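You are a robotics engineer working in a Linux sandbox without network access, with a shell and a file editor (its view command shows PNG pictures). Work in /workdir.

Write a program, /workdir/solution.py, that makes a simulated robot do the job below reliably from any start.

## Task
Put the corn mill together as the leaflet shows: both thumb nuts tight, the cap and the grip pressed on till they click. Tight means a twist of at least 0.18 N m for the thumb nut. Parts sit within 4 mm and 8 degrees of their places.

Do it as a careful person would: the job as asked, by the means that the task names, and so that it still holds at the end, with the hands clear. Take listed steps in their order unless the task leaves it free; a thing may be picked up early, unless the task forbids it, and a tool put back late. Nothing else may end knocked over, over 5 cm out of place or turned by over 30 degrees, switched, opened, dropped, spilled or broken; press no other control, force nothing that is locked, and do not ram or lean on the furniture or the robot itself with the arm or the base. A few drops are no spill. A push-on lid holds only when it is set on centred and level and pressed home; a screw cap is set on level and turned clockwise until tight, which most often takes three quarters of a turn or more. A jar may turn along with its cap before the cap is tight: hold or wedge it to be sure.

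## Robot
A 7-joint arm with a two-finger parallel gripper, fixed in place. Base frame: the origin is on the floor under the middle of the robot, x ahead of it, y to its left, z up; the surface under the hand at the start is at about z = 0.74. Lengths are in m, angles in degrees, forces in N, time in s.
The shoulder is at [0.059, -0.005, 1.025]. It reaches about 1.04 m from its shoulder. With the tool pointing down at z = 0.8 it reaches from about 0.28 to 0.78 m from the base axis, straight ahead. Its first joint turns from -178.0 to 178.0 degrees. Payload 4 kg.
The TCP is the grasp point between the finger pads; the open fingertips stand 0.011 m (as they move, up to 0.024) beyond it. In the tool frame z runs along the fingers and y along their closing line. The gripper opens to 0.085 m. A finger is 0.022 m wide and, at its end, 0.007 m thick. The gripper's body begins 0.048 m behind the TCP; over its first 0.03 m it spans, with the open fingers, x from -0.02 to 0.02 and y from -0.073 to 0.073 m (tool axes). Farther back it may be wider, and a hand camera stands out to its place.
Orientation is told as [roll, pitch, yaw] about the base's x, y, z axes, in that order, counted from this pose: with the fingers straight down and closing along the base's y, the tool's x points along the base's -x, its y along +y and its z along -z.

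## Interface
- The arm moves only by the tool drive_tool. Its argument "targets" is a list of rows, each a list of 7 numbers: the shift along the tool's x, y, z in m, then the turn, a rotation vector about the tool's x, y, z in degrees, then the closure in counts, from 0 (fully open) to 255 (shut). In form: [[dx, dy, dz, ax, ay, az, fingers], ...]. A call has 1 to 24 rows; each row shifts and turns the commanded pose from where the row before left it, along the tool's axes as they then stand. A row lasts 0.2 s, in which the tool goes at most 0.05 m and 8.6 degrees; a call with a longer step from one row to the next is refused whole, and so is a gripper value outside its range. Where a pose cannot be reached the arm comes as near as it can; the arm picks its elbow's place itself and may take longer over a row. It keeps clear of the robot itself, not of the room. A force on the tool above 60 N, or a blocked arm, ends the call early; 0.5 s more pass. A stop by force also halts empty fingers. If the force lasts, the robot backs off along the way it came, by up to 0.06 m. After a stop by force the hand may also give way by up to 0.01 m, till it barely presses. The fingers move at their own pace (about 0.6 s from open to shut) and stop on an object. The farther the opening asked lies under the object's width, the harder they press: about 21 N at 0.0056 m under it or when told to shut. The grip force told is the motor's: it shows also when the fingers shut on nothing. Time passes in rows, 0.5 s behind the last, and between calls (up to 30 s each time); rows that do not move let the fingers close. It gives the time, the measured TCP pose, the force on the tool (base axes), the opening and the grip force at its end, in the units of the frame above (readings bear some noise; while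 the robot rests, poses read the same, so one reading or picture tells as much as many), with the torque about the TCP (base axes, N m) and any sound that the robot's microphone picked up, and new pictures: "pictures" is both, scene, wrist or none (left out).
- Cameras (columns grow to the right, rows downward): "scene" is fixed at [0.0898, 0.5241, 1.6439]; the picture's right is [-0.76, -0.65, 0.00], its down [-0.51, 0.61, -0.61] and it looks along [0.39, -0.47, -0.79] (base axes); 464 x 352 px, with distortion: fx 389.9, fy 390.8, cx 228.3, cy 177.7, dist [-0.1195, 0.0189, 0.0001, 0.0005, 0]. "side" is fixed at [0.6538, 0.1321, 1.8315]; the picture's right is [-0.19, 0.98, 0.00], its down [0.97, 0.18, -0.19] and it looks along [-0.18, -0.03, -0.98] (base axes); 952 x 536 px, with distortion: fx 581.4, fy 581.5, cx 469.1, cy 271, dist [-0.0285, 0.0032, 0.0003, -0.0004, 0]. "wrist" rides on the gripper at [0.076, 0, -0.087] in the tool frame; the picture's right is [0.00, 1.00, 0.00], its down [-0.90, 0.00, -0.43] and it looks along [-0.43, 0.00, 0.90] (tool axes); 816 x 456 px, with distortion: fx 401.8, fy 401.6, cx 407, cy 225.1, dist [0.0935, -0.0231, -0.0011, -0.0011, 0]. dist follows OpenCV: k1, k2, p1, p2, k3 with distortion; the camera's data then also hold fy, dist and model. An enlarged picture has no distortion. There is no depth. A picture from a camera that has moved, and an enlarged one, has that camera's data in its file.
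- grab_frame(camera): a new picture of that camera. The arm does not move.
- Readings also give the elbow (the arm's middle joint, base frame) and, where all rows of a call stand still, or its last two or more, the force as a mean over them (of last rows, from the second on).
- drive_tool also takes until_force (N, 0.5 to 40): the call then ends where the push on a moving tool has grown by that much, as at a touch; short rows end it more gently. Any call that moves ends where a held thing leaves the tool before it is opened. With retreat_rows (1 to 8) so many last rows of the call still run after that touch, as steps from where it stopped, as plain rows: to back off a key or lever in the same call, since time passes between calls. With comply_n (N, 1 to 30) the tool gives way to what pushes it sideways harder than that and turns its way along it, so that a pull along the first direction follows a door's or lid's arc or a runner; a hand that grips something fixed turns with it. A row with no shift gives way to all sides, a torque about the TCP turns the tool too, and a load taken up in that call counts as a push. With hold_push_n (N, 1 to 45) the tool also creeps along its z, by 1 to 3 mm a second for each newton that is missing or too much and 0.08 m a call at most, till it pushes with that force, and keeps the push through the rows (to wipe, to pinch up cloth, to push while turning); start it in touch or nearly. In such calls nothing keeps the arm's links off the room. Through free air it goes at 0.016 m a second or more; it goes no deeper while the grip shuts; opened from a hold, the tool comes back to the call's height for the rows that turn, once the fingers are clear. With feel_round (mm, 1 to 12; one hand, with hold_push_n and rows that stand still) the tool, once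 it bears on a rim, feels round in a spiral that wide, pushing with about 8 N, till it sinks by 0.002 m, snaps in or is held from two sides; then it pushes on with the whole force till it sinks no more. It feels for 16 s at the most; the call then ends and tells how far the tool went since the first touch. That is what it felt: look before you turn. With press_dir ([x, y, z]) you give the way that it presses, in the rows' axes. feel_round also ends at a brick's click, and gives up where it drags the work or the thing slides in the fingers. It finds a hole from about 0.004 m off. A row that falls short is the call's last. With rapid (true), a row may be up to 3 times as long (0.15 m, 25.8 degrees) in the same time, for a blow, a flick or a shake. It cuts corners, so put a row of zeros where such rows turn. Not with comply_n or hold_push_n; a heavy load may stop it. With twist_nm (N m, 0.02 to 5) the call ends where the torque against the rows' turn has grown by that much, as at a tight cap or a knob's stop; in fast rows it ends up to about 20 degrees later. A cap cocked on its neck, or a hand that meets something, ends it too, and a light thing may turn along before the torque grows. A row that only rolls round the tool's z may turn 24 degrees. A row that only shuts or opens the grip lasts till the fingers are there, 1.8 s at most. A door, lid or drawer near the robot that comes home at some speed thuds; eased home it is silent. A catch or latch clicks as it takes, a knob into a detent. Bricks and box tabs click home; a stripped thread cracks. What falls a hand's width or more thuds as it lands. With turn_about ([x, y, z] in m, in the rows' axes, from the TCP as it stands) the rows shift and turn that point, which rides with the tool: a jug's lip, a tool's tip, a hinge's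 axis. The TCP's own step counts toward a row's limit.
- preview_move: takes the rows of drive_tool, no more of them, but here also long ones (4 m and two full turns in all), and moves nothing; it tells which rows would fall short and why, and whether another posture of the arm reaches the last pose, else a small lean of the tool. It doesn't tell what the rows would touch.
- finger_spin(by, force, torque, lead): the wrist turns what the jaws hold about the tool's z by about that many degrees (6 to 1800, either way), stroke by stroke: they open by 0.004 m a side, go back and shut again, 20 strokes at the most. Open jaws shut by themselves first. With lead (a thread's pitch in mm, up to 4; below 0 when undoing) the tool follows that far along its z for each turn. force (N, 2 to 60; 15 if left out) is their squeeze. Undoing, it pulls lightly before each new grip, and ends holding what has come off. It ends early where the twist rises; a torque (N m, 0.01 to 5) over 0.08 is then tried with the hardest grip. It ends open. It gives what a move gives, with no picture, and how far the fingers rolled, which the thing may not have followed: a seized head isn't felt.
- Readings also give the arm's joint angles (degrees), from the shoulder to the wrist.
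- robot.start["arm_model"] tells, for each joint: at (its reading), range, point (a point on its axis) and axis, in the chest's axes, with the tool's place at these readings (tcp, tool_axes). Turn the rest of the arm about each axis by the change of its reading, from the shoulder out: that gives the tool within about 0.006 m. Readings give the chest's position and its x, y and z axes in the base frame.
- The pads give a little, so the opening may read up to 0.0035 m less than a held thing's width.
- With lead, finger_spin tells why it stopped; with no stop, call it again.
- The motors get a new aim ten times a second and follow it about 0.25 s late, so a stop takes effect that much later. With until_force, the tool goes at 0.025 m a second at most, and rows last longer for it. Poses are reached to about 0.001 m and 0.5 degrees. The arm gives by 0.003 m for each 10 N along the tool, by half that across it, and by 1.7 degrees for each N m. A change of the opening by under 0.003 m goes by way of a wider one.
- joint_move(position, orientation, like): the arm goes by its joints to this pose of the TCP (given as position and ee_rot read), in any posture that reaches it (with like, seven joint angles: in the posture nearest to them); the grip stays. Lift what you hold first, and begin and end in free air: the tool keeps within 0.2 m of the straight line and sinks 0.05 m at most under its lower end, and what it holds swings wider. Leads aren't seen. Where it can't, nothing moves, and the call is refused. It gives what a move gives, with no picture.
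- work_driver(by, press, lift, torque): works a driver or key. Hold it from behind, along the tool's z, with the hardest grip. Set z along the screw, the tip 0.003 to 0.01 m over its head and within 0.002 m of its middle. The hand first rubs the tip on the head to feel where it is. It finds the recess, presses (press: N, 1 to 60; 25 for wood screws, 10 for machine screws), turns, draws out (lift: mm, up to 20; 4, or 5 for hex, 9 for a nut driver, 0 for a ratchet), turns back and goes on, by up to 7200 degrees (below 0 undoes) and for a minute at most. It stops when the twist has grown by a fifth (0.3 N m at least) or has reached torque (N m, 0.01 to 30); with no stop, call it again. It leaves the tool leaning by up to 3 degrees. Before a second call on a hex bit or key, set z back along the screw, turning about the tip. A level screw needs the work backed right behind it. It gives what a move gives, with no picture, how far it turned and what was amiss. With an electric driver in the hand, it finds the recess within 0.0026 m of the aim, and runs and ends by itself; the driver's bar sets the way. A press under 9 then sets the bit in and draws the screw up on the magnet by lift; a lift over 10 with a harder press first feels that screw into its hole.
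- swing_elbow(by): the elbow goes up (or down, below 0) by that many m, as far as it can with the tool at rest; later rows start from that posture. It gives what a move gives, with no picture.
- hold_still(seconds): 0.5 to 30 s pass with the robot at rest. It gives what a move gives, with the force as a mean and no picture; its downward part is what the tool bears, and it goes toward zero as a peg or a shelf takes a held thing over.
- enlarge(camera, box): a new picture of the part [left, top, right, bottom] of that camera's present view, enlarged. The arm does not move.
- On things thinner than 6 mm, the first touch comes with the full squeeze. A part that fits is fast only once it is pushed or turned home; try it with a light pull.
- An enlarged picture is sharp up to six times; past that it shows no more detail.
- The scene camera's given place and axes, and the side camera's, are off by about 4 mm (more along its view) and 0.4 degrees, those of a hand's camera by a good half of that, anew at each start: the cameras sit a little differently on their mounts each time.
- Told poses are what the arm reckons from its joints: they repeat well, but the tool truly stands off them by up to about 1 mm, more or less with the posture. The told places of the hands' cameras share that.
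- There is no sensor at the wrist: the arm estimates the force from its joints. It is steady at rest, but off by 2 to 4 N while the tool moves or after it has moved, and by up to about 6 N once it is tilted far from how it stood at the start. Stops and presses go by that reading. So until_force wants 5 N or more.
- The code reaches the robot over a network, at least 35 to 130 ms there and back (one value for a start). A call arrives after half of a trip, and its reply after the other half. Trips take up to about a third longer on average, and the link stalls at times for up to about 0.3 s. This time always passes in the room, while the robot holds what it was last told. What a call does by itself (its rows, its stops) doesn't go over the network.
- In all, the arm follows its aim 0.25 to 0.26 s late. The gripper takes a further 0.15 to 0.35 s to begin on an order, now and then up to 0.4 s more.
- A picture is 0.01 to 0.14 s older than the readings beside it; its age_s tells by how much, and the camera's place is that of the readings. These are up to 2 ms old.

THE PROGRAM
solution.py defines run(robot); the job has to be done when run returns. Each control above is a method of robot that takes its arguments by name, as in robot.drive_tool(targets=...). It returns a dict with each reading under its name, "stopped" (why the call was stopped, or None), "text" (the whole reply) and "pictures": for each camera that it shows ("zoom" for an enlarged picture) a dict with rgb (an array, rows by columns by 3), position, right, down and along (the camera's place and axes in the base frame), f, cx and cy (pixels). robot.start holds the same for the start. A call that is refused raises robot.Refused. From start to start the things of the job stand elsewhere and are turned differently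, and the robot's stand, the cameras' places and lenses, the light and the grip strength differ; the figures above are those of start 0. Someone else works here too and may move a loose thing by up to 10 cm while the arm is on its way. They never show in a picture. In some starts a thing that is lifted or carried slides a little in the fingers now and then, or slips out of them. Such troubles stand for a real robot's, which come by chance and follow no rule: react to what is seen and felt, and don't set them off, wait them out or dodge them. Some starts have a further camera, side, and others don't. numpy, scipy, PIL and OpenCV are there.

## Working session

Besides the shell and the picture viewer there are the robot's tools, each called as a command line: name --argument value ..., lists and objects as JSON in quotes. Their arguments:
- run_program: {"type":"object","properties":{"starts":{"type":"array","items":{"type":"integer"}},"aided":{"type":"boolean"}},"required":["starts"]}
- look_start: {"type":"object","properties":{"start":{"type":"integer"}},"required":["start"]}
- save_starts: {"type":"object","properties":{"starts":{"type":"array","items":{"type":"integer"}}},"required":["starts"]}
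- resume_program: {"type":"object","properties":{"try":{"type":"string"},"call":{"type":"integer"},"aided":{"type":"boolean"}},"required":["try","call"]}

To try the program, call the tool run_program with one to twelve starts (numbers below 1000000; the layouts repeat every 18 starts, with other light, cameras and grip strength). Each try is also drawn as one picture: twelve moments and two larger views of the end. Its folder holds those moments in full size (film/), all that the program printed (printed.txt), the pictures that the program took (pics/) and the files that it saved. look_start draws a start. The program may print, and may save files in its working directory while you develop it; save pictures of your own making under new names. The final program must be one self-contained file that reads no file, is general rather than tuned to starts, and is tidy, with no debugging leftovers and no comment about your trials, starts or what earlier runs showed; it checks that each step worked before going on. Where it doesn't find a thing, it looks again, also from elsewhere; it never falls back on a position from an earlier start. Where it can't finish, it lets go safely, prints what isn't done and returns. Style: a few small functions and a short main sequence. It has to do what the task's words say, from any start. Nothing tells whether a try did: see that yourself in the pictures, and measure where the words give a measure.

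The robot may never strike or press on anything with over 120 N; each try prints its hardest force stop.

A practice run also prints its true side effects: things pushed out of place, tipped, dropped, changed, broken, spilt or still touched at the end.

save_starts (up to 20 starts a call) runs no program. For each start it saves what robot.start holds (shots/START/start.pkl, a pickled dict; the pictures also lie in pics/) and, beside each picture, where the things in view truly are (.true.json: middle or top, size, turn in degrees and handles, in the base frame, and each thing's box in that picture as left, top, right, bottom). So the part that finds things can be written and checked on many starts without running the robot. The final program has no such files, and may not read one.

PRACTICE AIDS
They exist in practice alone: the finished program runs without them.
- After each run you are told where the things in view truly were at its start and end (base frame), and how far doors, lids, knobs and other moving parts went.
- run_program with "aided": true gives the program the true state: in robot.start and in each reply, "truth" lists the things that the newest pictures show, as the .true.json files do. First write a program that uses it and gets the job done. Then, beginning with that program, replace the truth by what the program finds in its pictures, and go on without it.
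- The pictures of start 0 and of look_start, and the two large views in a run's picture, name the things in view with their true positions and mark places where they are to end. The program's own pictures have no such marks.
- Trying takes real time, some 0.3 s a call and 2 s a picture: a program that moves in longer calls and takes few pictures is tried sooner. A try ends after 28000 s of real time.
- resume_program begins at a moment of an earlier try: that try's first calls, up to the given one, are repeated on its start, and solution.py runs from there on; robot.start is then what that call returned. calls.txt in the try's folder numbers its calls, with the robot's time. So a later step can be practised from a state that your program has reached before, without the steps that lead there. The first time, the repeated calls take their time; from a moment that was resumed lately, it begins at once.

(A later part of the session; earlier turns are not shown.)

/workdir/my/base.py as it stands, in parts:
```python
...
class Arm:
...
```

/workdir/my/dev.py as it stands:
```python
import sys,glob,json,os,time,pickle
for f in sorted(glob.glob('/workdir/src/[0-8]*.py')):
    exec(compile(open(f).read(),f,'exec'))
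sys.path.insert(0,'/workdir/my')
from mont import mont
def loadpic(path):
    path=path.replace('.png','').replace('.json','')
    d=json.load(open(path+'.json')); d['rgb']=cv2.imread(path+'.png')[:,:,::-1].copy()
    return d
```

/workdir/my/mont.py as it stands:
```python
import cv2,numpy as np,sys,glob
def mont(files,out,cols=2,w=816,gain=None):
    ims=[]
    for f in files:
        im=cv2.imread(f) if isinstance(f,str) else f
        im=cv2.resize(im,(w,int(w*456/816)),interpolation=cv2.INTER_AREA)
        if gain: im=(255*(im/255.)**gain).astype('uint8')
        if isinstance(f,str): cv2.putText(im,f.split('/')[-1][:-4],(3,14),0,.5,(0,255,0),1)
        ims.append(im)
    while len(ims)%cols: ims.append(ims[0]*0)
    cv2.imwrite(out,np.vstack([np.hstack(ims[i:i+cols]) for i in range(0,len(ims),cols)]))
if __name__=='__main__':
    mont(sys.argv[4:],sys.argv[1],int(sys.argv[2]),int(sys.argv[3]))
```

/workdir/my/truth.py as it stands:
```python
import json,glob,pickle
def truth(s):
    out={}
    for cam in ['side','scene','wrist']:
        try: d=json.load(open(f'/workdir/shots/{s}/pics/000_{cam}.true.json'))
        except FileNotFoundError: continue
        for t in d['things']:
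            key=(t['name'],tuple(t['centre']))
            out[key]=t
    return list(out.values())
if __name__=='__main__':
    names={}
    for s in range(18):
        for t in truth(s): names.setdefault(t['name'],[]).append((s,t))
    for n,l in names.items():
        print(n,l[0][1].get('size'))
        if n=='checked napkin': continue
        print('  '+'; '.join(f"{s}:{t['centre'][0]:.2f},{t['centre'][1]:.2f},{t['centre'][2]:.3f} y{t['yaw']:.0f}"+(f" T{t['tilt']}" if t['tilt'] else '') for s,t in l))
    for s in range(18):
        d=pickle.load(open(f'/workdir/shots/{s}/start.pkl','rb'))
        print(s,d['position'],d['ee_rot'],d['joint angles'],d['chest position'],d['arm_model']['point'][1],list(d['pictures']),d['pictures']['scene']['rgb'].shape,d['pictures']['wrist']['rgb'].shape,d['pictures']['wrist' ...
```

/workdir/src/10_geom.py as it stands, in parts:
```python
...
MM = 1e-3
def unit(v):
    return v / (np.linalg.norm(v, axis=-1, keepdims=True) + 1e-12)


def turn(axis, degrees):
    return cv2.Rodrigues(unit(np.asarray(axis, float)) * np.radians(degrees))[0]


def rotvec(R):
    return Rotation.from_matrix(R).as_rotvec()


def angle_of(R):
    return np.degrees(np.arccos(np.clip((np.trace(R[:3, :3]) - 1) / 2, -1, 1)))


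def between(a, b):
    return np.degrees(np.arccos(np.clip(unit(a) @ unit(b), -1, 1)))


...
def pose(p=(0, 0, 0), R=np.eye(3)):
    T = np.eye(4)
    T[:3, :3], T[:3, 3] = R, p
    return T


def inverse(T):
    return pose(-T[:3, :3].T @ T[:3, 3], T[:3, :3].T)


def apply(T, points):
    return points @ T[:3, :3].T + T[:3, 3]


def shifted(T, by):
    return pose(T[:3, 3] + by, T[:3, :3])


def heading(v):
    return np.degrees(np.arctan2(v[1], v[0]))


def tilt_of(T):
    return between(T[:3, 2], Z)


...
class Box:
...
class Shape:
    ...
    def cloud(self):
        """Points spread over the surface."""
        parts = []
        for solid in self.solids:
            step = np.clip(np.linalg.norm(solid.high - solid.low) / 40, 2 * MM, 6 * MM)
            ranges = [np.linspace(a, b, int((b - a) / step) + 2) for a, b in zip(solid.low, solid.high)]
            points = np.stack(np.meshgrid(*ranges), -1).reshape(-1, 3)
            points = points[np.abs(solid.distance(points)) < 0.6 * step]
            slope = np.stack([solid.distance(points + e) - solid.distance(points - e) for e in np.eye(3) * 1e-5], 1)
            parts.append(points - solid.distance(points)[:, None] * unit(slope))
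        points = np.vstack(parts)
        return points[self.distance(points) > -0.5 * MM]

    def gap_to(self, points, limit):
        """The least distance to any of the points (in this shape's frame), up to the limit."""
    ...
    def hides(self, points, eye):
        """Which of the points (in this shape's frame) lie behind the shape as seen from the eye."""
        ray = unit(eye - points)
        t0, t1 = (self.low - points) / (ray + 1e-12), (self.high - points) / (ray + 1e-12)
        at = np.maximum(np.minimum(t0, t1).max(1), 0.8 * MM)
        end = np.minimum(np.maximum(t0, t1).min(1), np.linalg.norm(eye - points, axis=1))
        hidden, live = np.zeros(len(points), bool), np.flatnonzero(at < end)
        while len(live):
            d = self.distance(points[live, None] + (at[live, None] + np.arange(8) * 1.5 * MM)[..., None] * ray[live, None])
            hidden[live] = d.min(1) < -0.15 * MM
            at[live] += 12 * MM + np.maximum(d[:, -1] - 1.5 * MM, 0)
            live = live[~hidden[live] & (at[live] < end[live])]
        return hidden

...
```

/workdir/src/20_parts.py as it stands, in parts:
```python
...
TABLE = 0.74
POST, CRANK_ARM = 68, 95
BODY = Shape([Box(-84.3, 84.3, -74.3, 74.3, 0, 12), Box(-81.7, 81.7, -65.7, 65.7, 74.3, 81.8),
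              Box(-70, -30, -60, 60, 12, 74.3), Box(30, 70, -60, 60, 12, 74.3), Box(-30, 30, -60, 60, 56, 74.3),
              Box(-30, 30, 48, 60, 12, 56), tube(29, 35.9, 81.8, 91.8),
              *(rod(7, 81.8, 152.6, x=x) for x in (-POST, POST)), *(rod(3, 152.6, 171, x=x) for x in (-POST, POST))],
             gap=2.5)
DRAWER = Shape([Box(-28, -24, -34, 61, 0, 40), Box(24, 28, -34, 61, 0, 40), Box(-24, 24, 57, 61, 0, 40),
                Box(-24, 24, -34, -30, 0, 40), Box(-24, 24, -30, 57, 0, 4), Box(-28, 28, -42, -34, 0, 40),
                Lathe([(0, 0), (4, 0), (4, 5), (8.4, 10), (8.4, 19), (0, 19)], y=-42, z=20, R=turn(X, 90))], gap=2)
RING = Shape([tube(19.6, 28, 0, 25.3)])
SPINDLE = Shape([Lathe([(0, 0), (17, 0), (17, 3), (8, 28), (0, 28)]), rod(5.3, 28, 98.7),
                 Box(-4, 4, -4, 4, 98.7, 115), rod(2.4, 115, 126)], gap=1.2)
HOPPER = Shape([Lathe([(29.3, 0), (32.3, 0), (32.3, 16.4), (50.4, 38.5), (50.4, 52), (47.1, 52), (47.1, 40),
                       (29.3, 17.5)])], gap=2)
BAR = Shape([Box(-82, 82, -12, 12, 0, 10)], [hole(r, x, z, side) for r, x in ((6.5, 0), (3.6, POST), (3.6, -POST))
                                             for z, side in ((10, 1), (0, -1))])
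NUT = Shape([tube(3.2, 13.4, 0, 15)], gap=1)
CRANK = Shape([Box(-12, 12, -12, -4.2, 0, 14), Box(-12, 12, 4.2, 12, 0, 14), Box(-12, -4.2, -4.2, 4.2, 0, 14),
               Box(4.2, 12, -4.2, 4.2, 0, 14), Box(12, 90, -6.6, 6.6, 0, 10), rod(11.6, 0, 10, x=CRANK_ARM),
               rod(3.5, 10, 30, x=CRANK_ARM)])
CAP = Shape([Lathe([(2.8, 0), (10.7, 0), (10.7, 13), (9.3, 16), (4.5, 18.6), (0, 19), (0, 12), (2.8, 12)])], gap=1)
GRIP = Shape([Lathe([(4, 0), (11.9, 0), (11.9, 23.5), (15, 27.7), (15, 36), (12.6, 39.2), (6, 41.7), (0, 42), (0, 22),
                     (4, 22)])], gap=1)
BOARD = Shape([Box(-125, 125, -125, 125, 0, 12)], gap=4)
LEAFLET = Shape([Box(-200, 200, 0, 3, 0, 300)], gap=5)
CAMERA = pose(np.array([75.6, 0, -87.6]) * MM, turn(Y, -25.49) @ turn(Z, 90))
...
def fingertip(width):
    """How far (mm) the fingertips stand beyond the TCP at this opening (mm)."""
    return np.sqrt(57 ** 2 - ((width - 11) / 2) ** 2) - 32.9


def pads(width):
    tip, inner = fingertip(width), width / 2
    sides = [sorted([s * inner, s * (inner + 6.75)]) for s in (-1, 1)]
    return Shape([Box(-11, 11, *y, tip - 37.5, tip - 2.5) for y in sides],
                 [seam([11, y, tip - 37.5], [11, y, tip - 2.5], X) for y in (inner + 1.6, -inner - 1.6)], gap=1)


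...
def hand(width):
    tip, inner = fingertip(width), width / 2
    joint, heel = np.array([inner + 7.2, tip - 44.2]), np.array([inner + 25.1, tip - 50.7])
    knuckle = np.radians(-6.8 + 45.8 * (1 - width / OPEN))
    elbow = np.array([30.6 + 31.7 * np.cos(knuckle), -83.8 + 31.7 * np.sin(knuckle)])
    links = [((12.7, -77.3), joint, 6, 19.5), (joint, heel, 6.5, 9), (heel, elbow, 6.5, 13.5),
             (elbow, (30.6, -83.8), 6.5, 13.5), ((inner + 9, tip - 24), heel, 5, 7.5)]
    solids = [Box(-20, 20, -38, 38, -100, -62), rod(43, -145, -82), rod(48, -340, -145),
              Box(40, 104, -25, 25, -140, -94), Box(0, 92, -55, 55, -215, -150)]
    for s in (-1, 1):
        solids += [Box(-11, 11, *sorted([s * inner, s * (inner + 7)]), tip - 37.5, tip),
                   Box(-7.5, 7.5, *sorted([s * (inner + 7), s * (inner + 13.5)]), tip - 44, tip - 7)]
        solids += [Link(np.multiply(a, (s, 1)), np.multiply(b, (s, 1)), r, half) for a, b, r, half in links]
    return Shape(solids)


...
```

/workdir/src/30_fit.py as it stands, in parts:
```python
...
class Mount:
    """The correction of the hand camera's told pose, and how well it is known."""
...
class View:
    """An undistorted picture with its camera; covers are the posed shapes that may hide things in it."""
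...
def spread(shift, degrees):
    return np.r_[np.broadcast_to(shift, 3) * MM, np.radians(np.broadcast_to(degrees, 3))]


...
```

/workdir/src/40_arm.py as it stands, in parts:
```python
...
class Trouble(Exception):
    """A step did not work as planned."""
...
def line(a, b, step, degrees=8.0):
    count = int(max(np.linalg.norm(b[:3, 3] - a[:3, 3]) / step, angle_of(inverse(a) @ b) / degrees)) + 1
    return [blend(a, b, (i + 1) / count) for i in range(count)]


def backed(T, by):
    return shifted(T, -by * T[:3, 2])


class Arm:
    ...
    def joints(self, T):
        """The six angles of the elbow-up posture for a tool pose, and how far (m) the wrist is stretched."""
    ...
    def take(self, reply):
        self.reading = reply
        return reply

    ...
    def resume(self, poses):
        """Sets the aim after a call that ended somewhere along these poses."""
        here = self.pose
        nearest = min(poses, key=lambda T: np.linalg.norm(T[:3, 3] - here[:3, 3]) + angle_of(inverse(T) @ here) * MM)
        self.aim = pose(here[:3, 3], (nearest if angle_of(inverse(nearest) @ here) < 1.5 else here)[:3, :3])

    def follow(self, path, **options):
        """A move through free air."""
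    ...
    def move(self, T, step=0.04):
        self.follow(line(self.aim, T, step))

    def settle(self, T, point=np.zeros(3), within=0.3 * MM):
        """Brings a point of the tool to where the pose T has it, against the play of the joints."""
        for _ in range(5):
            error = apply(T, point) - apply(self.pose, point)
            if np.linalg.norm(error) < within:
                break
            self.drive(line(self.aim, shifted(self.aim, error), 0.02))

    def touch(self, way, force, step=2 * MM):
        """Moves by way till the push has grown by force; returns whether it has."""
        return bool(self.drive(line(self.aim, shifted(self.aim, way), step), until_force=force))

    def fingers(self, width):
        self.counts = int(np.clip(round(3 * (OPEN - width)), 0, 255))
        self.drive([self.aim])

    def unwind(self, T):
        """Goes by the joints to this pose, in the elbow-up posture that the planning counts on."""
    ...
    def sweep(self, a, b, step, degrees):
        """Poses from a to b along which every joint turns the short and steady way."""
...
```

View /workdir/my/m.png

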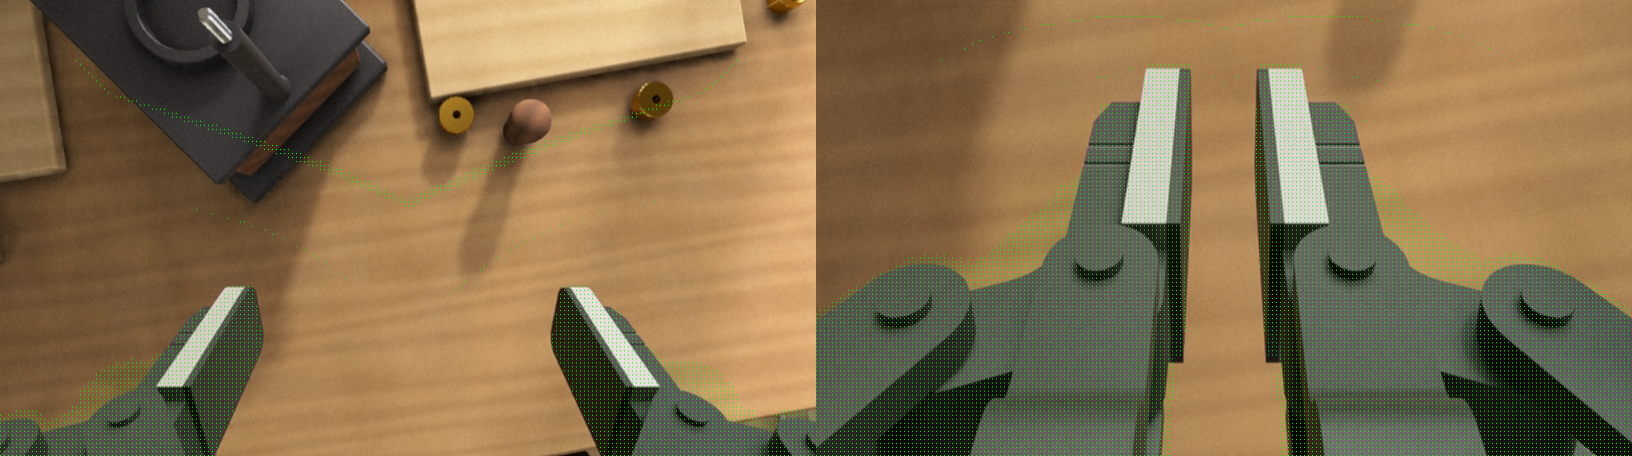

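```bash
cd /workdir; python3 - <<'E'
s=open('/workdir/src/10_geom.py').read()
old=s[s.index("        end = np.minimum(np.maximum(t0"):s.index("        return hidden")]
new='''        end = np.minimum(np.maximum(t0, t1).min(1), np.linalg.norm(eye - points, axis=1) - 30 * MM)
        hidden, live = np.zeros(len(points), bool), np.flatnonzero(at < end)
        while len(live):
            steps = np.minimum(at[live, None] + np.arange(8) * 1.5 * MM, end[live, None])
            d = self.distance(points[live, None] + steps[..., None] * ray[live, None])
            hidden[live] = d.min(1) < -0.15 * MM
            at[live] += 12 * MM + np.maximum(d[:, -1] - 1.5 * MM, 0)
            live = live[~hidden[live] & (at[live] < end[live])]
'''
s=s.replace(old,new)
s=s.replace("/ 40, 2 * MM, 6 * MM)","/ 25, 2.5 * MM, 7 * MM)")
open('/workdir/src/10_geom.py','w').write(s)
s=open('/workdir/src/20_parts.py').read()
s=s.replace(", ((inner + 9, tip - 24), heel, 5, 7.5)]","]")
s=s.replace("Box(40, 104, -25, 25, -140, -94)","Box(40, 104, -25, 25, -135, -76)")
s=s[:s.index("LENS =")].rstrip()+'''


class Grasp:
    """Where the tool stands in a part's frame when it holds it."""

    def __init__(self, T, width, lean, cost):
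        self.T, self.width, self.lean, self.cost = T, width, lean, cost


def grasps(width, low, high, spot=(0, 0), flat=0, wanted=12, cost=0.0, both=False, tips=None):
    """Grasps that close along the part's y on a face from height low to high, flat mm to each side of spot."""
    face = np.array([(x, z) for x in np.linspace(-flat, flat, 5) for z in np.linspace(low, high, 25)])
    found = []
    for lean, side, tip in itertools.product((0, 12, -12, 24, -24, 35, -35, 45, -45, 60, -60, 75, -75, 90, -90),
                                             (0, 4, -4, 7, -7), tips or np.arange(low - 2, high - 2, 2.0)):
        R = turn(Y, lean) @ DOWN
        end = np.array([0, 0, tip]) + side * R[:, 0]
        across, back = ((face - end[::2]) @ R[::2, k] for k in (0, 2))
        touching = face[(np.abs(across) < 10.5) & (back < -0.5) & (back > -35)]
        length = np.ptp(touching[:, 1]) if len(touching) else 0
        if length >= 0.38 * wanted and side * lean >= 0 and (lean or not side):
            T = pose((end + [*spot, 0] - fingertip(width) * R[:, 2]) * MM, R)
            price = cost + 3 * max(0, 1 - length / wanted) + (lean / 30) ** 2 + abs(side) / 12 + 0.01 * (high - tip)
            found += [Grasp(T @ pose(R=turn(Z, a)), width, lean, price) for a in ((0, 180) if both else (0,))]
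    return found


def sideways(found):
    """The same grasps for a part that is held along its x."""
    return [Grasp(pose(R=turn(Z, 90)) @ g.T, g.width, g.lean, g.cost) for g in found]


class Thing:
    """A thing on the table. home is its place in the mill's frame, period the turn about its z that changes
    nothing, entry the way it comes from and lean how far the hand may lean while putting it there."""

    def __init__(self, name, shape, home=(0, 0, 0), period=360, grasps=(), entry=0, lean=0):
        self.name, self.shape, self.home, self.period = name, shape, pose(np.array(home) * MM), period
        self.grasps, self.entry, self.lean = sorted(grasps, key=lambda g: g.cost), entry * MM * Z, lean
        self.T, self.views, self.fitted = None, [], False

    @property
    def middle(self):
        return apply(self.T, self.shape.middle)

    def alike(self, T):
        return [T @ pose(R=turn(Z, a)) for a in range(0, 360, self.period)]


def mill_parts():
    """The loose parts, in the leaflet's order."""
    drawer = Thing("drawer", DRAWER, (0, -26, 12), 360, sideways(grasps(56, 4, 40, (-30, 0), 8, 20, both=True)), 0, 35)
    nuts = [Thing("nut", NUT, (x, 0, 162.6), 15, grasps(28, 1, 14, wanted=10), 16, 0) for x in (-POST, POST)]
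    return [drawer,
            Thing("ring", RING, (0, 0, 81.8), 15, grasps(56, 1, 25), 16, 35),
            Thing("spindle", SPINDLE, (0, 0, 81.8), 15, grasps(10.6, 45, 98, wanted=20, tips=range(50, 90, 6)), 32, 24),
            Thing("hopper", HOPPER, (0, 0, 91.8), 15, grasps(3.3, 40, 52, (0, 48.8), wanted=10, both=True), 122, 35),
            Thing("bar", BAR, (0, 0, 152.6), 180, [g for x in (0, 22, -22, 40, -40) for g in
                                                   grasps(24, 0, 10, (x, 0), 9, 7, abs(x) / 40, True)], 62, 35),
            *nuts,
            Thing("crank", CRANK, (0, 0, 180.5), 360, grasps(24, 0, 14, (0, 0), 9, 10, both=True)
                  + grasps(13.2, 0, 10, (32, 0), 9, 7, 1.0, True), 34, 35),
            Thing("cap", CAP, (0, 0, 195), 15, grasps(21.4, 0, 13, wanted=9), 20, 0),
            Thing("grip", GRIP, (CRANK_ARM, 0, 190.5), 15, grasps(23.8, 0, 23, wanted=14, cost=9)[:0]
                  + grasps(30, 27, 36, wanted=8, tips=range(10, 30, 3)), 27, 0)]


'''
open('/workdir/src/20_parts.py','w').write(s)
E
cat > src/50_bench.py <<'E'
# ---------------------------------------------------------------- the bench: what stands where, and ways round it

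class Bench:
    def __init__(self, robot):
        self.robot, self.arm, self.mount = robot, Arm(robot), Mount()
        self.mill, self.parts = Thing("mill", BODY), mill_parts()
        self.scenery = [Thing("board", BOARD), Thing("board", BOARD), Thing("leaflet", LEAFLET)]
        self.held, self.hold = None, None

    def standing(self, *without):
        return [t for t in [self.mill, *self.parts, *self.scenery]
                if t.T is not None and t is not self.held and t not in without]

    def others(self, *without):
        return [(t.shape, t.T) for t in self.standing(*without)]

    def gap(self, shape, T, limit, without=(), table=True):
        """How near (m) a posed shape comes to the table and the things on it, up to the limit."""
        back = inverse(T)
        gap = min(limit, apply(T, shape.hull)[:, 2].min() - TABLE) if table else limit
        things = self.standing(*without)
        reach = shape.distance(apply(back, np.array([t.middle for t in things]))) if things else []
        for thing, distance in zip(things, reach):
            if distance < thing.shape.radius + gap:
                gap = thing.shape.gap_to(apply(inverse(thing.T) @ T, shape.cloud), gap) if thing in self.scenery \
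                    else shape.gap_to(apply(back @ thing.T, thing.shape.cloud), gap)
        return gap

    def passes(self, path, margin, floor=TABLE):
        """Whether the hand and its load keep the margin from everything, and stay over the floor level."""
        bodies = [(hand(round(self.arm.width)), np.eye(4))] + ([(self.held.shape, self.hold)] if self.held else [])
        return all(self.arm.strain(T) < 1.1 and apply(T @ offset, shape.hull)[:, 2].min() > floor
                   and self.gap(shape, T @ offset, margin) >= margin for T in path for shape, offset in bodies)

    def raised(self, T, level):
        """The pose lifted to a level, and drawn in as far as the reach asks."""
        T = shifted(T, Z * max(level - T[2, 3], 0))
        inward = unit((self.arm.shoulder - T[:3, 3]) * [1, 1, 0])
        while self.arm.joints(T)[1] > self.arm.upper + self.arm.fore - 0.012:
            T = shifted(T, 0.005 * inward)
        return T

    def travel(self, T):
        """Goes to a pose in free air, over whatever stands between."""
        arm, start = self.arm, self.arm.aim
        far = np.linalg.norm(T[:3, 3] - start[:3, 3]) > 0.1 or angle_of(inverse(start) @ T) > 20
        if not far and self.passes(line(start, T, 0.01, 4)[:-1], 3 * MM):
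            return arm.move(T)
        step, degrees = (0.04, 8) if self.held else (0.09, 18)
        for level in np.arange(min(start[2, 3], T[2, 3]), 1.25, 0.025):
            a, b = self.raised(start, level), self.raised(T, level)
            if self.passes(arm.sweep(a, b, 0.025, 10), 0.02, TABLE + (0.035 if self.held else 0.1)):
                path = line(start, a, 0.04) + [a] + arm.sweep(a, b, step, degrees) + [b] + line(b, T, 0.04)
                return arm.follow(path, **({} if self.held else {"rapid": True}))
        raise Trouble("no free way for the hand")

    def picture(self, points=None, margin=0.01):
        """A new picture from the hand, enlarged on the points."""
        box = [0, 0, *self.lens["rgb"].shape[1::-1]]
        if points is not None:
            local = apply(inverse(self.arm.pose @ CAMERA), points)
            pixels = local[:, :2] / local[:, 2:] * self.lens["f"] + [self.lens["cx"], self.lens["cy"]]
            rim = margin * self.lens["f"] / local[:, 2].min()
            size = np.array(box[2:])
            low, high = np.clip(pixels.min(0) - rim, 0, size), np.clip(pixels.max(0) + rim, 0, size)
            half = size / 2 * np.clip(((high - low) / size).max(), 0.2, 1)
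            middle = np.clip((low + high) / 2, half, size - half)
            box = [int(v) for v in (*(middle - half), *(middle + half))]
        view = View(self.robot.enlarge(camera="wrist", box=box)["pictures"]["zoom"], self.mount)
        view.tool = view.told @ inverse(CAMERA)
        view.covers = [(hand(round(self.arm.width)), view.tool)]
        return view

    # ------------------------------------------------------------ choosing grasps

    def pose_cost(self, T):
        strain, tilt = self.arm.strain(T), between(T[:3, 2], -Z)
        return np.inf if strain >= 1 or tilt > 62 else 1.5 * strain ** 2 + (tilt / 50) ** 2

    def room_cost(self, thing, T, width, ways, spare):
        """The cost of the hand's nearness to things while it holds at T, and opens by spare mm a side."""
        wide, gap = min(round(width + 2 * spare), 85), 6 * MM
        for shape, at in [(hand(wide), T), (hand(round(width)), T)] + [(hand(wide), shifted(T, w)) for w in ways]:
            gap = self.gap(shape, at, gap, [thing], table=False)
            low = apply(at, shape.hull)[:, 2].min() - TABLE
            if min(gap, low) < 1.2 * MM:
                return np.inf
        return 2 * (1 - gap / (6 * MM)) ** 2

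    def best(self, thing, grasp, places, ways, spares, bound, near=None):
        """The cheapest of the places at which to hold a thing by this grasp: (cost, place, spare)."""
        choice, tools = (bound, None, None), [T @ grasp.T for T in places]
        costs = [self.pose_cost(T) + (0 if near is None else min(angle_of(inverse(near) @ T), 60) / 100) for T in tools]
        for i in np.argsort(costs):
            for spare, extra in spares:
                if costs[i] + extra < choice[0]:
                    path = ways(tools[i])
                    if all(self.arm.strain(shifted(tools[i], w)) < 1 for w in path):
                        cost = costs[i] + extra + self.room_cost(thing, tools[i], grasp.width, path, spare)
                        choice = min(choice, (cost, places[i], spare), key=lambda c: c[0])
        return choice

    def best_place(self, thing, grasp, goals, entry, bound=np.inf):
        def ways(T):
            return [-s * T[:3, 2] for s in (0.015, 0.04)] + [entry * s for s in (0.15, 0.3, 0.6, 1)]
        return self.best(thing, grasp, goals, ways, [(2.5, 0)], bound)

    def plan(self, thing, goals, entry, lean, near=None):
        """The cheapest way to take a thing to one of the goals: (cost, grasp, the thing's pose, spare, goal)."""
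        def ways(T):
            return [-s * T[:3, 2] for s in (0.012, 0.03, 0.06)] + [0.02 * Z]

        choice = (12, None)
        for grasp in thing.grasps:
            if grasp.cost < choice[0] and abs(grasp.lean) <= lean:
                taking, start, spare = self.best(thing, grasp, thing.alike(thing.T), ways, [(7, 0), (3.5, 0.6)],
                                                 choice[0] - grasp.cost, near)
                if start is not None and hand(min(round(grasp.width + 2 * spare), 85)).gap_to(
                        apply(inverse(grasp.T), thing.shape.cloud), MM) >= MM:
                    putting, goal, _ = self.best_place(thing, grasp, goals, entry, choice[0] - grasp.cost - taking)
                    if goal is not None:
                        choice = (grasp.cost + taking + putting, grasp, start, spare, goal)
        return choice if choice[1] else None


E
cat > my/seed.py <<'E'
def seed(b,truth):
    names={'mill body':[b.mill],'meal drawer':'drawer','burr ring':'ring','burr spindle':'spindle','copper hopper':'hopper','bridge bar':'bar','mill crank':'crank','thumb nut':'nut','spindle cap':'cap','crank grip':'grip','crank board':'board','hopper board':'board','mill leaflet':'leaflet'}
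    for t in truth:
        n=names.get(t['name'])
        if n is None: continue
        l=n if isinstance(n,list) else [x for x in b.parts+b.scenery if x.name==n and x.T is None]
        if not l: continue
        R=turn(Z,t['yaw'])@(turn(X,-28) if n=='leaflet' else np.eye(3))
        l[0].T=pose(np.array(t['centre'])-R@l[0].shape.middle,R)
E
cat > my/t6.py <<'E'
exec(open('/workdir/my/dev.py').read()); exec(open('/workdir/my/seed.py').read())
from truth import truth
for s in (12,1):
    class R: start=pickle.load(open(f'shots/{s}/start.pkl','rb'))
    t=time.time(); b=Bench(R); seed(b,truth(s)); print(time.time()-t)
    for p in b.parts:
        t=time.time(); goal=b.mill.T@p.home; entry=p.entry
        if p.name=='drawer': goal=goal@pose([0,-.04,.001]); entry=goal[:3,:3]@[0,-.065,0]
        r=b.plan(p,p.alike(goal),entry,p.lean)
        print(p.name,len(p.grasps),round(time.time()-t,2),r and (round(r[0],2),r[1].lean,(apply(r[1].T,Z*fingertip(r[1].width)*MM)/MM).round(1),r[3],b.arm.joints(r[2]@r[1].T)[0].round(),b.arm.joints(r[4]@r[1].T)[0].round()))
        p.T=b.mill.T@p.home
E
python3 my/t6.py
```

```text
0.4136631488800049
drawer 1422 0.18 (np.float64(0.22), 0, array([ -0., -30.,  18.]), 7, array([ 47.,  50.,  81.,   0.,  49., 128.]), array([ 23.,  40., 101.,   0.,  39.,  78.]))
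ring 401 2.23 (np.float64(0.87), 0, array([ 0.,  0., 13.]), 7, array([12., 66., 45.,  0., 69.,  4.]), array([ 12.,  37.,  92.,   0.,  51., -23.]))
spindle 245 0.11 (np.float64(0.24), 0, array([ 0.,  0., 74.]), 7, array([ 44.,  62.,  39.,   0.,  79., 123.]), array([12., 32., 87.,  0., 61., 82.]))
hopper 370 2.21 (np.float64(1.22), -24, array([ 0. , 48.8, 40. ]), 7, array([ 41.,  55.,  68., -24.,  41.,  58.]), array([ 22.,  49.,  65., -20.,  80., 128.]))
bar 2150 0.11 (np.float64(0.08), 0, array([0., 0., 2.]), 7, array([ -8.,  66.,  43.,   0.,  70., -94.]), array([ 12.,  32.,  87.,   0.,  61., -23.]))
nut 204 0.35 (np.float64(0.43), 0, array([0., 0., 3.]), 7, array([-27.,  42., 106.,   0.,  33.,  34.]), array([ 14.,  40.,  71.,   0.,  69., -21.]))
nut 204 0.33 (np.float64(0.44), 0, array([0., 0., 3.]), 7, array([ -7.,  39., 112.,   0.,  29.,  84.]), array([  8.,  24.,  99.,   0.,  57., -27.]))
crank 1018 0.02 (np.float64(0.12), 0, array([0., 0., 2.]), 7, array([ -16.,   54.,   72.,    0.,   54., -119.]), array([ 12.,  30.,  84.,   0.,  65., -23.]))
cap 216 0.56 (np.float64(0.51), 0, array([0., 0., 4.]), 7, array([-35.,  52.,  80.,   0.,  48.,  27.]), array([ 12.,  30.,  83.,   0.,  68., 127.]))
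grip 227 0.07 (np.float64(0.11), 0, array([ 0.,  0., 25.]), 7, array([-14.,  36., 113.,   0.,  31., -99.]), array([ 6., 18., 98.,  0., 64., 76.]))
0.41753673553466797
drawer 1422 0.04 (np.float64(0.22), 0, array([ -0., -30.,  18.]), 7, array([30., 67., 41.,  0., 73., 62.]), array([  6.,  48.,  82.,   0.,  49., -52.]))
ring 401 2.51 (np.float64(0.87), 0, array([ 0.,  0., 13.]), 7, array([ 44.,  56.,  66.,   0.,  58., -92.]), array([13., 51., 62.,  0., 67., 30.]))
spindle 245 0.06 (np.float64(0.52), 12, array([ 0.,  0., 74.]), 7, array([46., 57., 51., -9., 63., 45.]), array([  9.,  40.,  74.,   8.,  57., -38.]))
hopper 370 0.2 (np.float64(1.28), -24, array([ 0. , 48.8, 40. ]), 7, array([ 37.,  69.,  35.,   7.,  53., -18.]), array([ 26.,  44.,  74., -26.,  51.,  73.]))
bar 2150 0.02 (np.float64(0.08), 0, array([0., 0., 2.]), 7, array([-26.,  46.,  92.,   0.,  42., -33.]), array([13., 48., 57.,  0., 75., 45.]))
nut 204 0.26 (np.float64(0.43), 0, array([0., 0., 3.]), 7, array([ 36.,  44.,  99.,   0.,  37., 112.]), array([  18.,   41.,   69.,    0.,   70., -130.]))
nut 204 0.29 (np.float64(0.45), 0, array([0., 0., 3.]), 7, array([ 23.,  43., 103.,   0.,  35., -71.]), array([ 9., 57., 36.,  0., 87., 41.]))
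crank 1018 0.01 (np.float64(0.12), 0, array([0., 0., 2.]), 7, array([-15.,  65.,  48.,   0.,  68.,  19.]), array([13., 47., 54.,  0., 80., 45.]))
cap 216 0.48 (np.float64(0.74), 0, array([0., 0., 4.]), 7, array([-9., 72., 31.,  0., 76., 56.]), array([13., 46., 51.,  0., 82., 15.]))
grip 227 0.05 None
```

```bash
cd /workdir; cat > my/exp1.py <<'E'
import os,pickle,time
def log(b,tag,name=None):
    r=b.arm.reading
    extra={k:v for k,v in r.items() if k not in ('text','pictures','truth','t','position','ee_rot','force','wrist_torque','width','grip_force','joint angles','elbow','chest position','chest axes','mean force',"joints allow a turn about the tool's z of") and v is not None and k!='stopped'}
    print(f"[{r['t']}] {tag}",r['position'],r['ee_rot'],'F',r['force'],'M',r['wrist_torque'],'w',r['width'],'g',r['grip_force'],'q3',r['joint angles'][2],extra or '')
def rel(b,T): 
    d=inverse(b.mill.T)@T; return f"{(d[:3,3]/MM).round(2)} yaw {heading(d[:3,0]):.1f} tilt {tilt_of(d):.1f}"
def tru(b,name):
    r=b.robot.grab_frame(camera='side')
    print('   truth',[(t['name'],t['centre'],t['yaw'],t['tilt']) for t in r.get('truth',[]) if name in t['name'] or t['name']=='mill body'])
FLAT=spread([3,3,.3],[.1,.1,3])
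def look_mill(b,learn=False):
    c=apply(b.mill.T,np.array([0,0,.1])); az=heading(c-b.arm.shoulder); vs=[]
    for yaw,tilt in (((az+90,0),(az+180,25),(az+270,0)) if learn else ((az+180,15),)):
        R=turn(Z,yaw)@turn(Y,tilt)@DOWN; T=pose(c,R@CAMERA[:3,:3])@pose([0,0,-.3])@inverse(CAMERA)
        b.travel(T); vs.append(b.picture(apply(b.mill.T,BODY.hull)))
    b.mill.T,sc=fit(BODY,b.mill.T,vs,FLAT,learn=learn,others=b.others(b.mill)); print('mill',b.mill.T[:3,3],heading(b.mill.T[:3,0]),sc,b.mount.T[:3,3]/MM,np.degrees(rotvec(b.mount.T[:3,:3])))
    return vs
def pick(b,p,goals,entry):
    arm=b.arm
    c,g,start,spare,goal=b.plan(p,goals,entry,p.lean); p.T=start
    arm.counts=int(max(0,3*(OPEN-g.width-2*spare))); b.travel(b.raised(backed(start@g.T,.07),0))
    v=b.picture(apply(p.T,p.shape.hull))
    T,sc=fit(p.shape,p.T,[v],spread([3,3,.3],[.3,.3,3]),others=b.others(p)); print(p.name,'seen',(T[:3,3]-p.T[:3,3])/MM,sc,'lean',g.lean); p.T=T
    tool=p.T@g.T; arm.move(backed(tool,.02)); arm.settle(backed(tool,.02),within=.5*MM); arm.move(tool,.01); log(b,'at')
    g2=inverse(p.T)@arm.pose
    arm.fingers(0); log(b,'shut'); b.held,b.hold=p,inverse(g2)
    b.hold[1,3]=inverse(g.T)[1,3]
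    arm.move(shifted(arm.aim,.02*Z),.01); log(b,'lift'); p.g=g
    return goal
def inhand(b,v):
    p=b.held
    T,sc=fit(p.shape,v.tool@b.hold,[v],spread([1.5,.4,1.5],[1.5,4,1.5]),(2,1,.5,.3),axes=v.tool[:3,:3],others=b.others())
    new=inverse(v.tool)@T; print('  in hand',((apply(new,p.shape.middle)-apply(b.hold,p.shape.middle))/MM).round(2),np.degrees(rotvec(new[:3,:3]@b.hold[:3,:3].T)).round(1),round(sc,2)); b.hold=new
def hover(b,goal,entry,key=np.zeros(3),target=None):
    p,arm=b.held,b.arm
    b.travel(shifted(goal,entry)@inverse(b.hold)); log(b,'hover')
    v=b.picture(np.vstack([apply(arm.pose@b.hold,p.shape.hull),apply(goal,p.shape.hull)]),.02); inhand(b,v)
    v.covers.append((p.shape,v.tool@b.hold))
    T,sc=fit(BODY,b.mill.T,[v],spread([1,1,.2],[.05,.05,.3]),(1,.5,.3),others=b.others(b.mill)); print('  mill now',rel(b,T),round(sc,2))
    D=T@inverse(b.mill.T)
    if target:
        Tt,sc=fit(target.shape,target.T,[v],spread([1,1,.3],[.5,.5,5]),(1,.5,.3),others=b.others(target)); print('  target',rel(b,Tt),round(sc,2)); D=Tt@inverse(target.T)
    return shifted(D@goal,arm.pose[:3,3]-v.tool[:3,3])
def lower(b,goal,first,force=6):
    arm=b.arm; tool=goal@inverse(b.hold); key=b.hold[:3,3]
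    arm.move(shifted(tool,first*Z),.01); arm.settle(shifted(tool,first*Z),key); log(b,'over'); print('   off',((arm.pose@b.hold)[:3,3]-goal[:3,3])/MM)
    arm.touch(-(first+.004)*Z,force); log(b,'down'); print('   off',((arm.pose@b.hold)[:3,3]-goal[:3,3])/MM)
def release(b):
    p,arm=b.held,b.arm; p.T=arm.pose@b.hold
    arm.fingers(p.g.width+6); b.held=None; log(b,'open'); arm.move(backed(arm.aim,.06),.02)
    v=b.picture(apply(p.T,p.shape.hull),.02); p.T,sc=fit(p.shape,p.T,[v],spread([2,2,1],[1,1,2]),others=b.others(p)); print('  after',rel(b,p.T),round(sc,2)); tru(b,p.name)
def begin(robot):
    b=Bench(robot); b.lens=robot.start['pictures']['wrist']; seed(b,robot.start['truth']); arm=b.arm
    arm.move(shifted(arm.aim,Z*(1.15-arm.aim[2,3])))
    arm.unwind(pose([.5,0,1.15],turn(Z,100)@DOWN)); log(b,'unwound')
    v=b.picture(); v.covers=[]; print('pads',fit(pads(arm.width),v.tool,[v],spread(.01,.01),(4,3,2,1,.5,.4),learn=True)[1],b.mount.T[:3,3]/MM)
    look_mill(b,True); return b
def run(robot):
    print(os.getcwd(),os.path.exists('/workdir/my'))
    b=begin(robot); arm=b.arm; t0=time.time()
    drawer,ring,spindle,hopper,bar,n1,n2,crank,cap,grip=b.parts
    # drawer
    out=b.mill.T[:3,:3]@-Y; goal=shifted(b.mill.T@drawer.home,out*.040+Z*.002)
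    pick(b,drawer,[goal],out*.065)
    goal=hover(b,goal,out*.065+Z*.002); tool=goal@inverse(b.hold)
    arm.move(shifted(tool,out*.06),.01); arm.settle(shifted(tool,out*.06)); log(b,'before'); arm.touch(-out*.06,6,.004); log(b,'in'); print(rel(b,arm.pose@b.hold))
    release(b)
    R=b.mill.T[:3,:3]@turn(Z,-90)@DOWN
    if arm.strain(pose(apply(b.mill.T,np.array([0,-.15,.05])),R))>.9 or True: R=b.mill.T[:3,:3]@turn(Z,90)@DOWN
    T=pose(apply(b.mill.T,np.array([0,-.146,.046])),R); arm.counts=255; b.travel(shifted(T,Z*.06)); arm.move(T,.02); log(b,'pushstart')
    arm.touch(-out*.056,7,.003); log(b,'pushed'); print(rel(b,arm.pose)); arm.move(shifted(arm.aim,out*.01)); arm.move(shifted(arm.aim,Z*.12)); tru(b,'drawer')
    drawer.T=b.mill.T@drawer.home
    for p,first in ((ring,.013),(spindle,.029),(hopper,.02),(bar,.022)):
        goal=pick(b,p,p.alike(b.mill.T@p.home),p.entry)
        goal=hover(b,goal,p.entry+Z*.004)
        if p is bar:
            arm.move(shifted(goal,.058*Z)@inverse(b.hold))
        lower(b,goal,first); release(b); print('real',time.time()-t0)
    look_mill(b)
    for p in (n1,):
        goal=pick(b,p,p.alike(b.mill.T@p.home),p.entry)
        goal=hover(b,goal,p.entry+Z*.01); lower(b,goal,.011); tru(b,'nut')
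        for i in range(3):
            r=arm.take(robot.finger_spin(by=1080,force=15,torque=.25,lead=1)); print(r['text']); arm.resume([arm.aim]); tru(b,'nut')
    arm.move(backed(arm.aim,.06),.02); b.picture()
E
cat > my/build.sh <<'E'
#!/bin/bash
# build.sh extra files...
cd /workdir; cat src/[0-8]*.py "$@" > solution.py; python3 -m py_compile solution.py
E
chmod +x my/build.sh; my/build.sh my/seed.py my/exp1.py
```

```text
(no output)
```

run_program --starts '[12]' --aided true

```text
start 12: the program ran to its end; ended at 400 s after 150 calls; force stops 0; side effects: none; picture: runs/007_start12/film.png
truly, at the start (base frame, m): mill body middle [0.548, 0.101, 0.825], turned -145.0 degrees; meal drawer middle [0.444, 0.384, 0.76], turned -171.0 degrees; burr ring middle [0.721, 0.145, 0.753], turned -67.0 degrees; burr spindle middle [0.55, 0.471, 0.815], turned -154.0 degrees; copper hopper middle [0.653, 0.347, 0.778], turned 104.0 degrees; bridge bar middle [0.735, -0.093, 0.757], turned -94.0 degrees; mill crank middle [0.642, -0.213, 0.767], turned -77.0 degrees; thumb nut middle [0.46, -0.205, 0.747], turned 119.0 degrees; thumb nut middle [0.475, -0.053, 0.747], turned -121.0 degrees; spindle cap middle [0.522, -0.325, 0.749], turned 118.0 degrees; crank grip middle [0.457, -0.101, 0.761], turned 10.0 degrees; hopper board middle [0.615, 0.379, 0.746], turned -91.0 degrees
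truly, at the end (base frame, m): mill body middle [0.548, 0.101, 0.825], turned -145.0 degrees; meal drawer middle [0.534, 0.122, 0.774], turned -145.0 degrees; burr ring middle [0.548, 0.102, 0.835], turned -40.0 degrees; burr spindle middle [0.549, 0.102, 0.885], turned -146.0 degrees; copper hopper middle [0.548, 0.102, 0.858], turned 81.0 degrees; bridge bar middle [0.549, 0.102, 0.897], turned -144.0 degrees; mill crank middle [0.642, -0.213, 0.767], turned -77.0 degrees; thumb nut middle [0.603, 0.141, 0.909], turned -15.0 degrees; thumb nut middle [0.475, -0.053, 0.747], turned -121.0 degrees; spindle cap middle [0.522, -0.325, 0.749], turned 118.0 degrees; crank grip middle [0.457, -0.101, 0.761], turned 10.0 degrees; mill leaflet middle [0.886, 0.092, 0.873], turned -89.0 degrees; hopper board middle [0.615, 0.379, 0.746], turned -91.0 degrees; crank board middle [0.615, -0.16, 0.746], turned -90.0 degrees
 [-0.4  0.6 -0. ] 0.69
  mill now [0.83 0.69 0.03] yaw -0.0 tilt 0.0 0.8
[198.0] over [0.603, 0.1412, 0.9414] [-0.5, -0.3, -144.5] F [0.5, 1.1, 0.2] M [-0.35, 0.05, 0.13] w 0.0281 g 39.4 q3 -0.5 
   off [-0.42698437  0.01783638  9.88903839]
[199.6] down [0.6028, 0.1409, 0.9378] [-0.5, -0.3, -144.5] F [0.4, 0.3, 0.5] M [-0.14, 0.39, -0.03] w 0.0281 g 39.7 q3 -0.5 {'stopped in row 5': "the force on the tool changed by as much as was asked; the commanded pose now lies on the row's line, as far along as the tool got"}
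   off [-0.62698437 -0.28216362  6.28903839]
   truth [('mill body', [0.548, 0.101, 0.825], -145.0, 0), ('thumb nut', [0.604, 0.141, 0.918], -144.0, 1), ('thumb nut', [0.475, -0.053, 0.747], -121.0, 0)]
t: 262.9
position: [0.6034, 0.141, 0.9369]
ee_rot: [0.7, 0.9, 5.0]
force: [0.8, 1.3, 0.4]
mean force: [0.92, 1.18, 0.19]
wrist_torque: [-0.28, 0.17, 0.26]
width: 0.0424
grip_force: 0.0
joint angles: [35.0, 43.9, 42.4, 70.6, -29.4, 77.0, -168.9]
elbow: [0.305, 0.1629, 1.3248]
chest position: [-0.0002, 0.0, 1.0249]
chest axes: [[1.0, 0.0, 0.0], [0.0, 1.0, 0.0], [0.0, 0.0, 1.0]]
fingers rolled: 930.0
strokes: 6
   truth [('mill body', [0.548, 0.101, 0.825], -145.0, 0), ('thumb nut', [0.603, 0.141, 0.913], 20.0, 0), ('thumb nut', [0.475, -0.053, 0.747], -121.0, 0)]
t: 335.2
position: [0.6038, 0.141, 0.9351]
ee_rot: [1.1, 0.8, 4.5]
force: [0.7, 1.0, -0.7]
mean force: [0.63, 1.02, -0.56]
wrist_torque: [-0.38, 0.04, 0.03]
width: 0.0413
grip_force: 0.0
joint angles: [34.1, 43.4, 40.6, 70.9, -28.5, 76.2, -169.8]
elbow: [0.3059, 0.1578, 1.3271]
chest position: [-0.0002, 0.0, 1.0249]
chest axes: [[1.0, 0.0, 0.0], [0.0, 1.0, 0.0], [0.0, 0.0, 1.0]]
fingers rolled: 900.0
strokes: 6
   truth [('mill body', [0.548, 0.101, 0.825], -145.0, 0), ('thumb nut', [0.603, 0.141, 0.911], -160.0, 0), ('thumb nut', [0.475, -0.053, 0.747], -121.0, 0)]
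t: 397.9
position: [0.6031, 0.1413, 0.9332]
ee_rot: [-0.4, -1.6, 150.2]
force: [0.0, 2.3, -1.2]
mean force: [0.07, 2.19, -1.12]
wrist_torque: [-0.48, -0.17, 0.02]
width: 0.0413
grip_force: 0.0
joint angles: [16.6, 39.8, 5.5, 69.9, -5.2, 71.4, -40.4]
elbow: [0.3199, 0.0722, 1.3478]
chest position: [-0.0002, 0.0, 1.0249]
chest axes: [[1.0, 0.0, 0.0], [0.0, 1.0, 0.0], [0.0, 0.0, 1.0]]
fingers rolled: 553.0
strokes: 6
stopped: the twist at the wrist rose to the torque asked for
   truth [('mill body', [0.548, 0.101, 0.825], -145.0, 0), ('thumb nut', [0.603, 0.141, 0.909], -15.0, 0), ('thumb nut', [0.475, -0.053, 0.747], -121.0, 0)]
```

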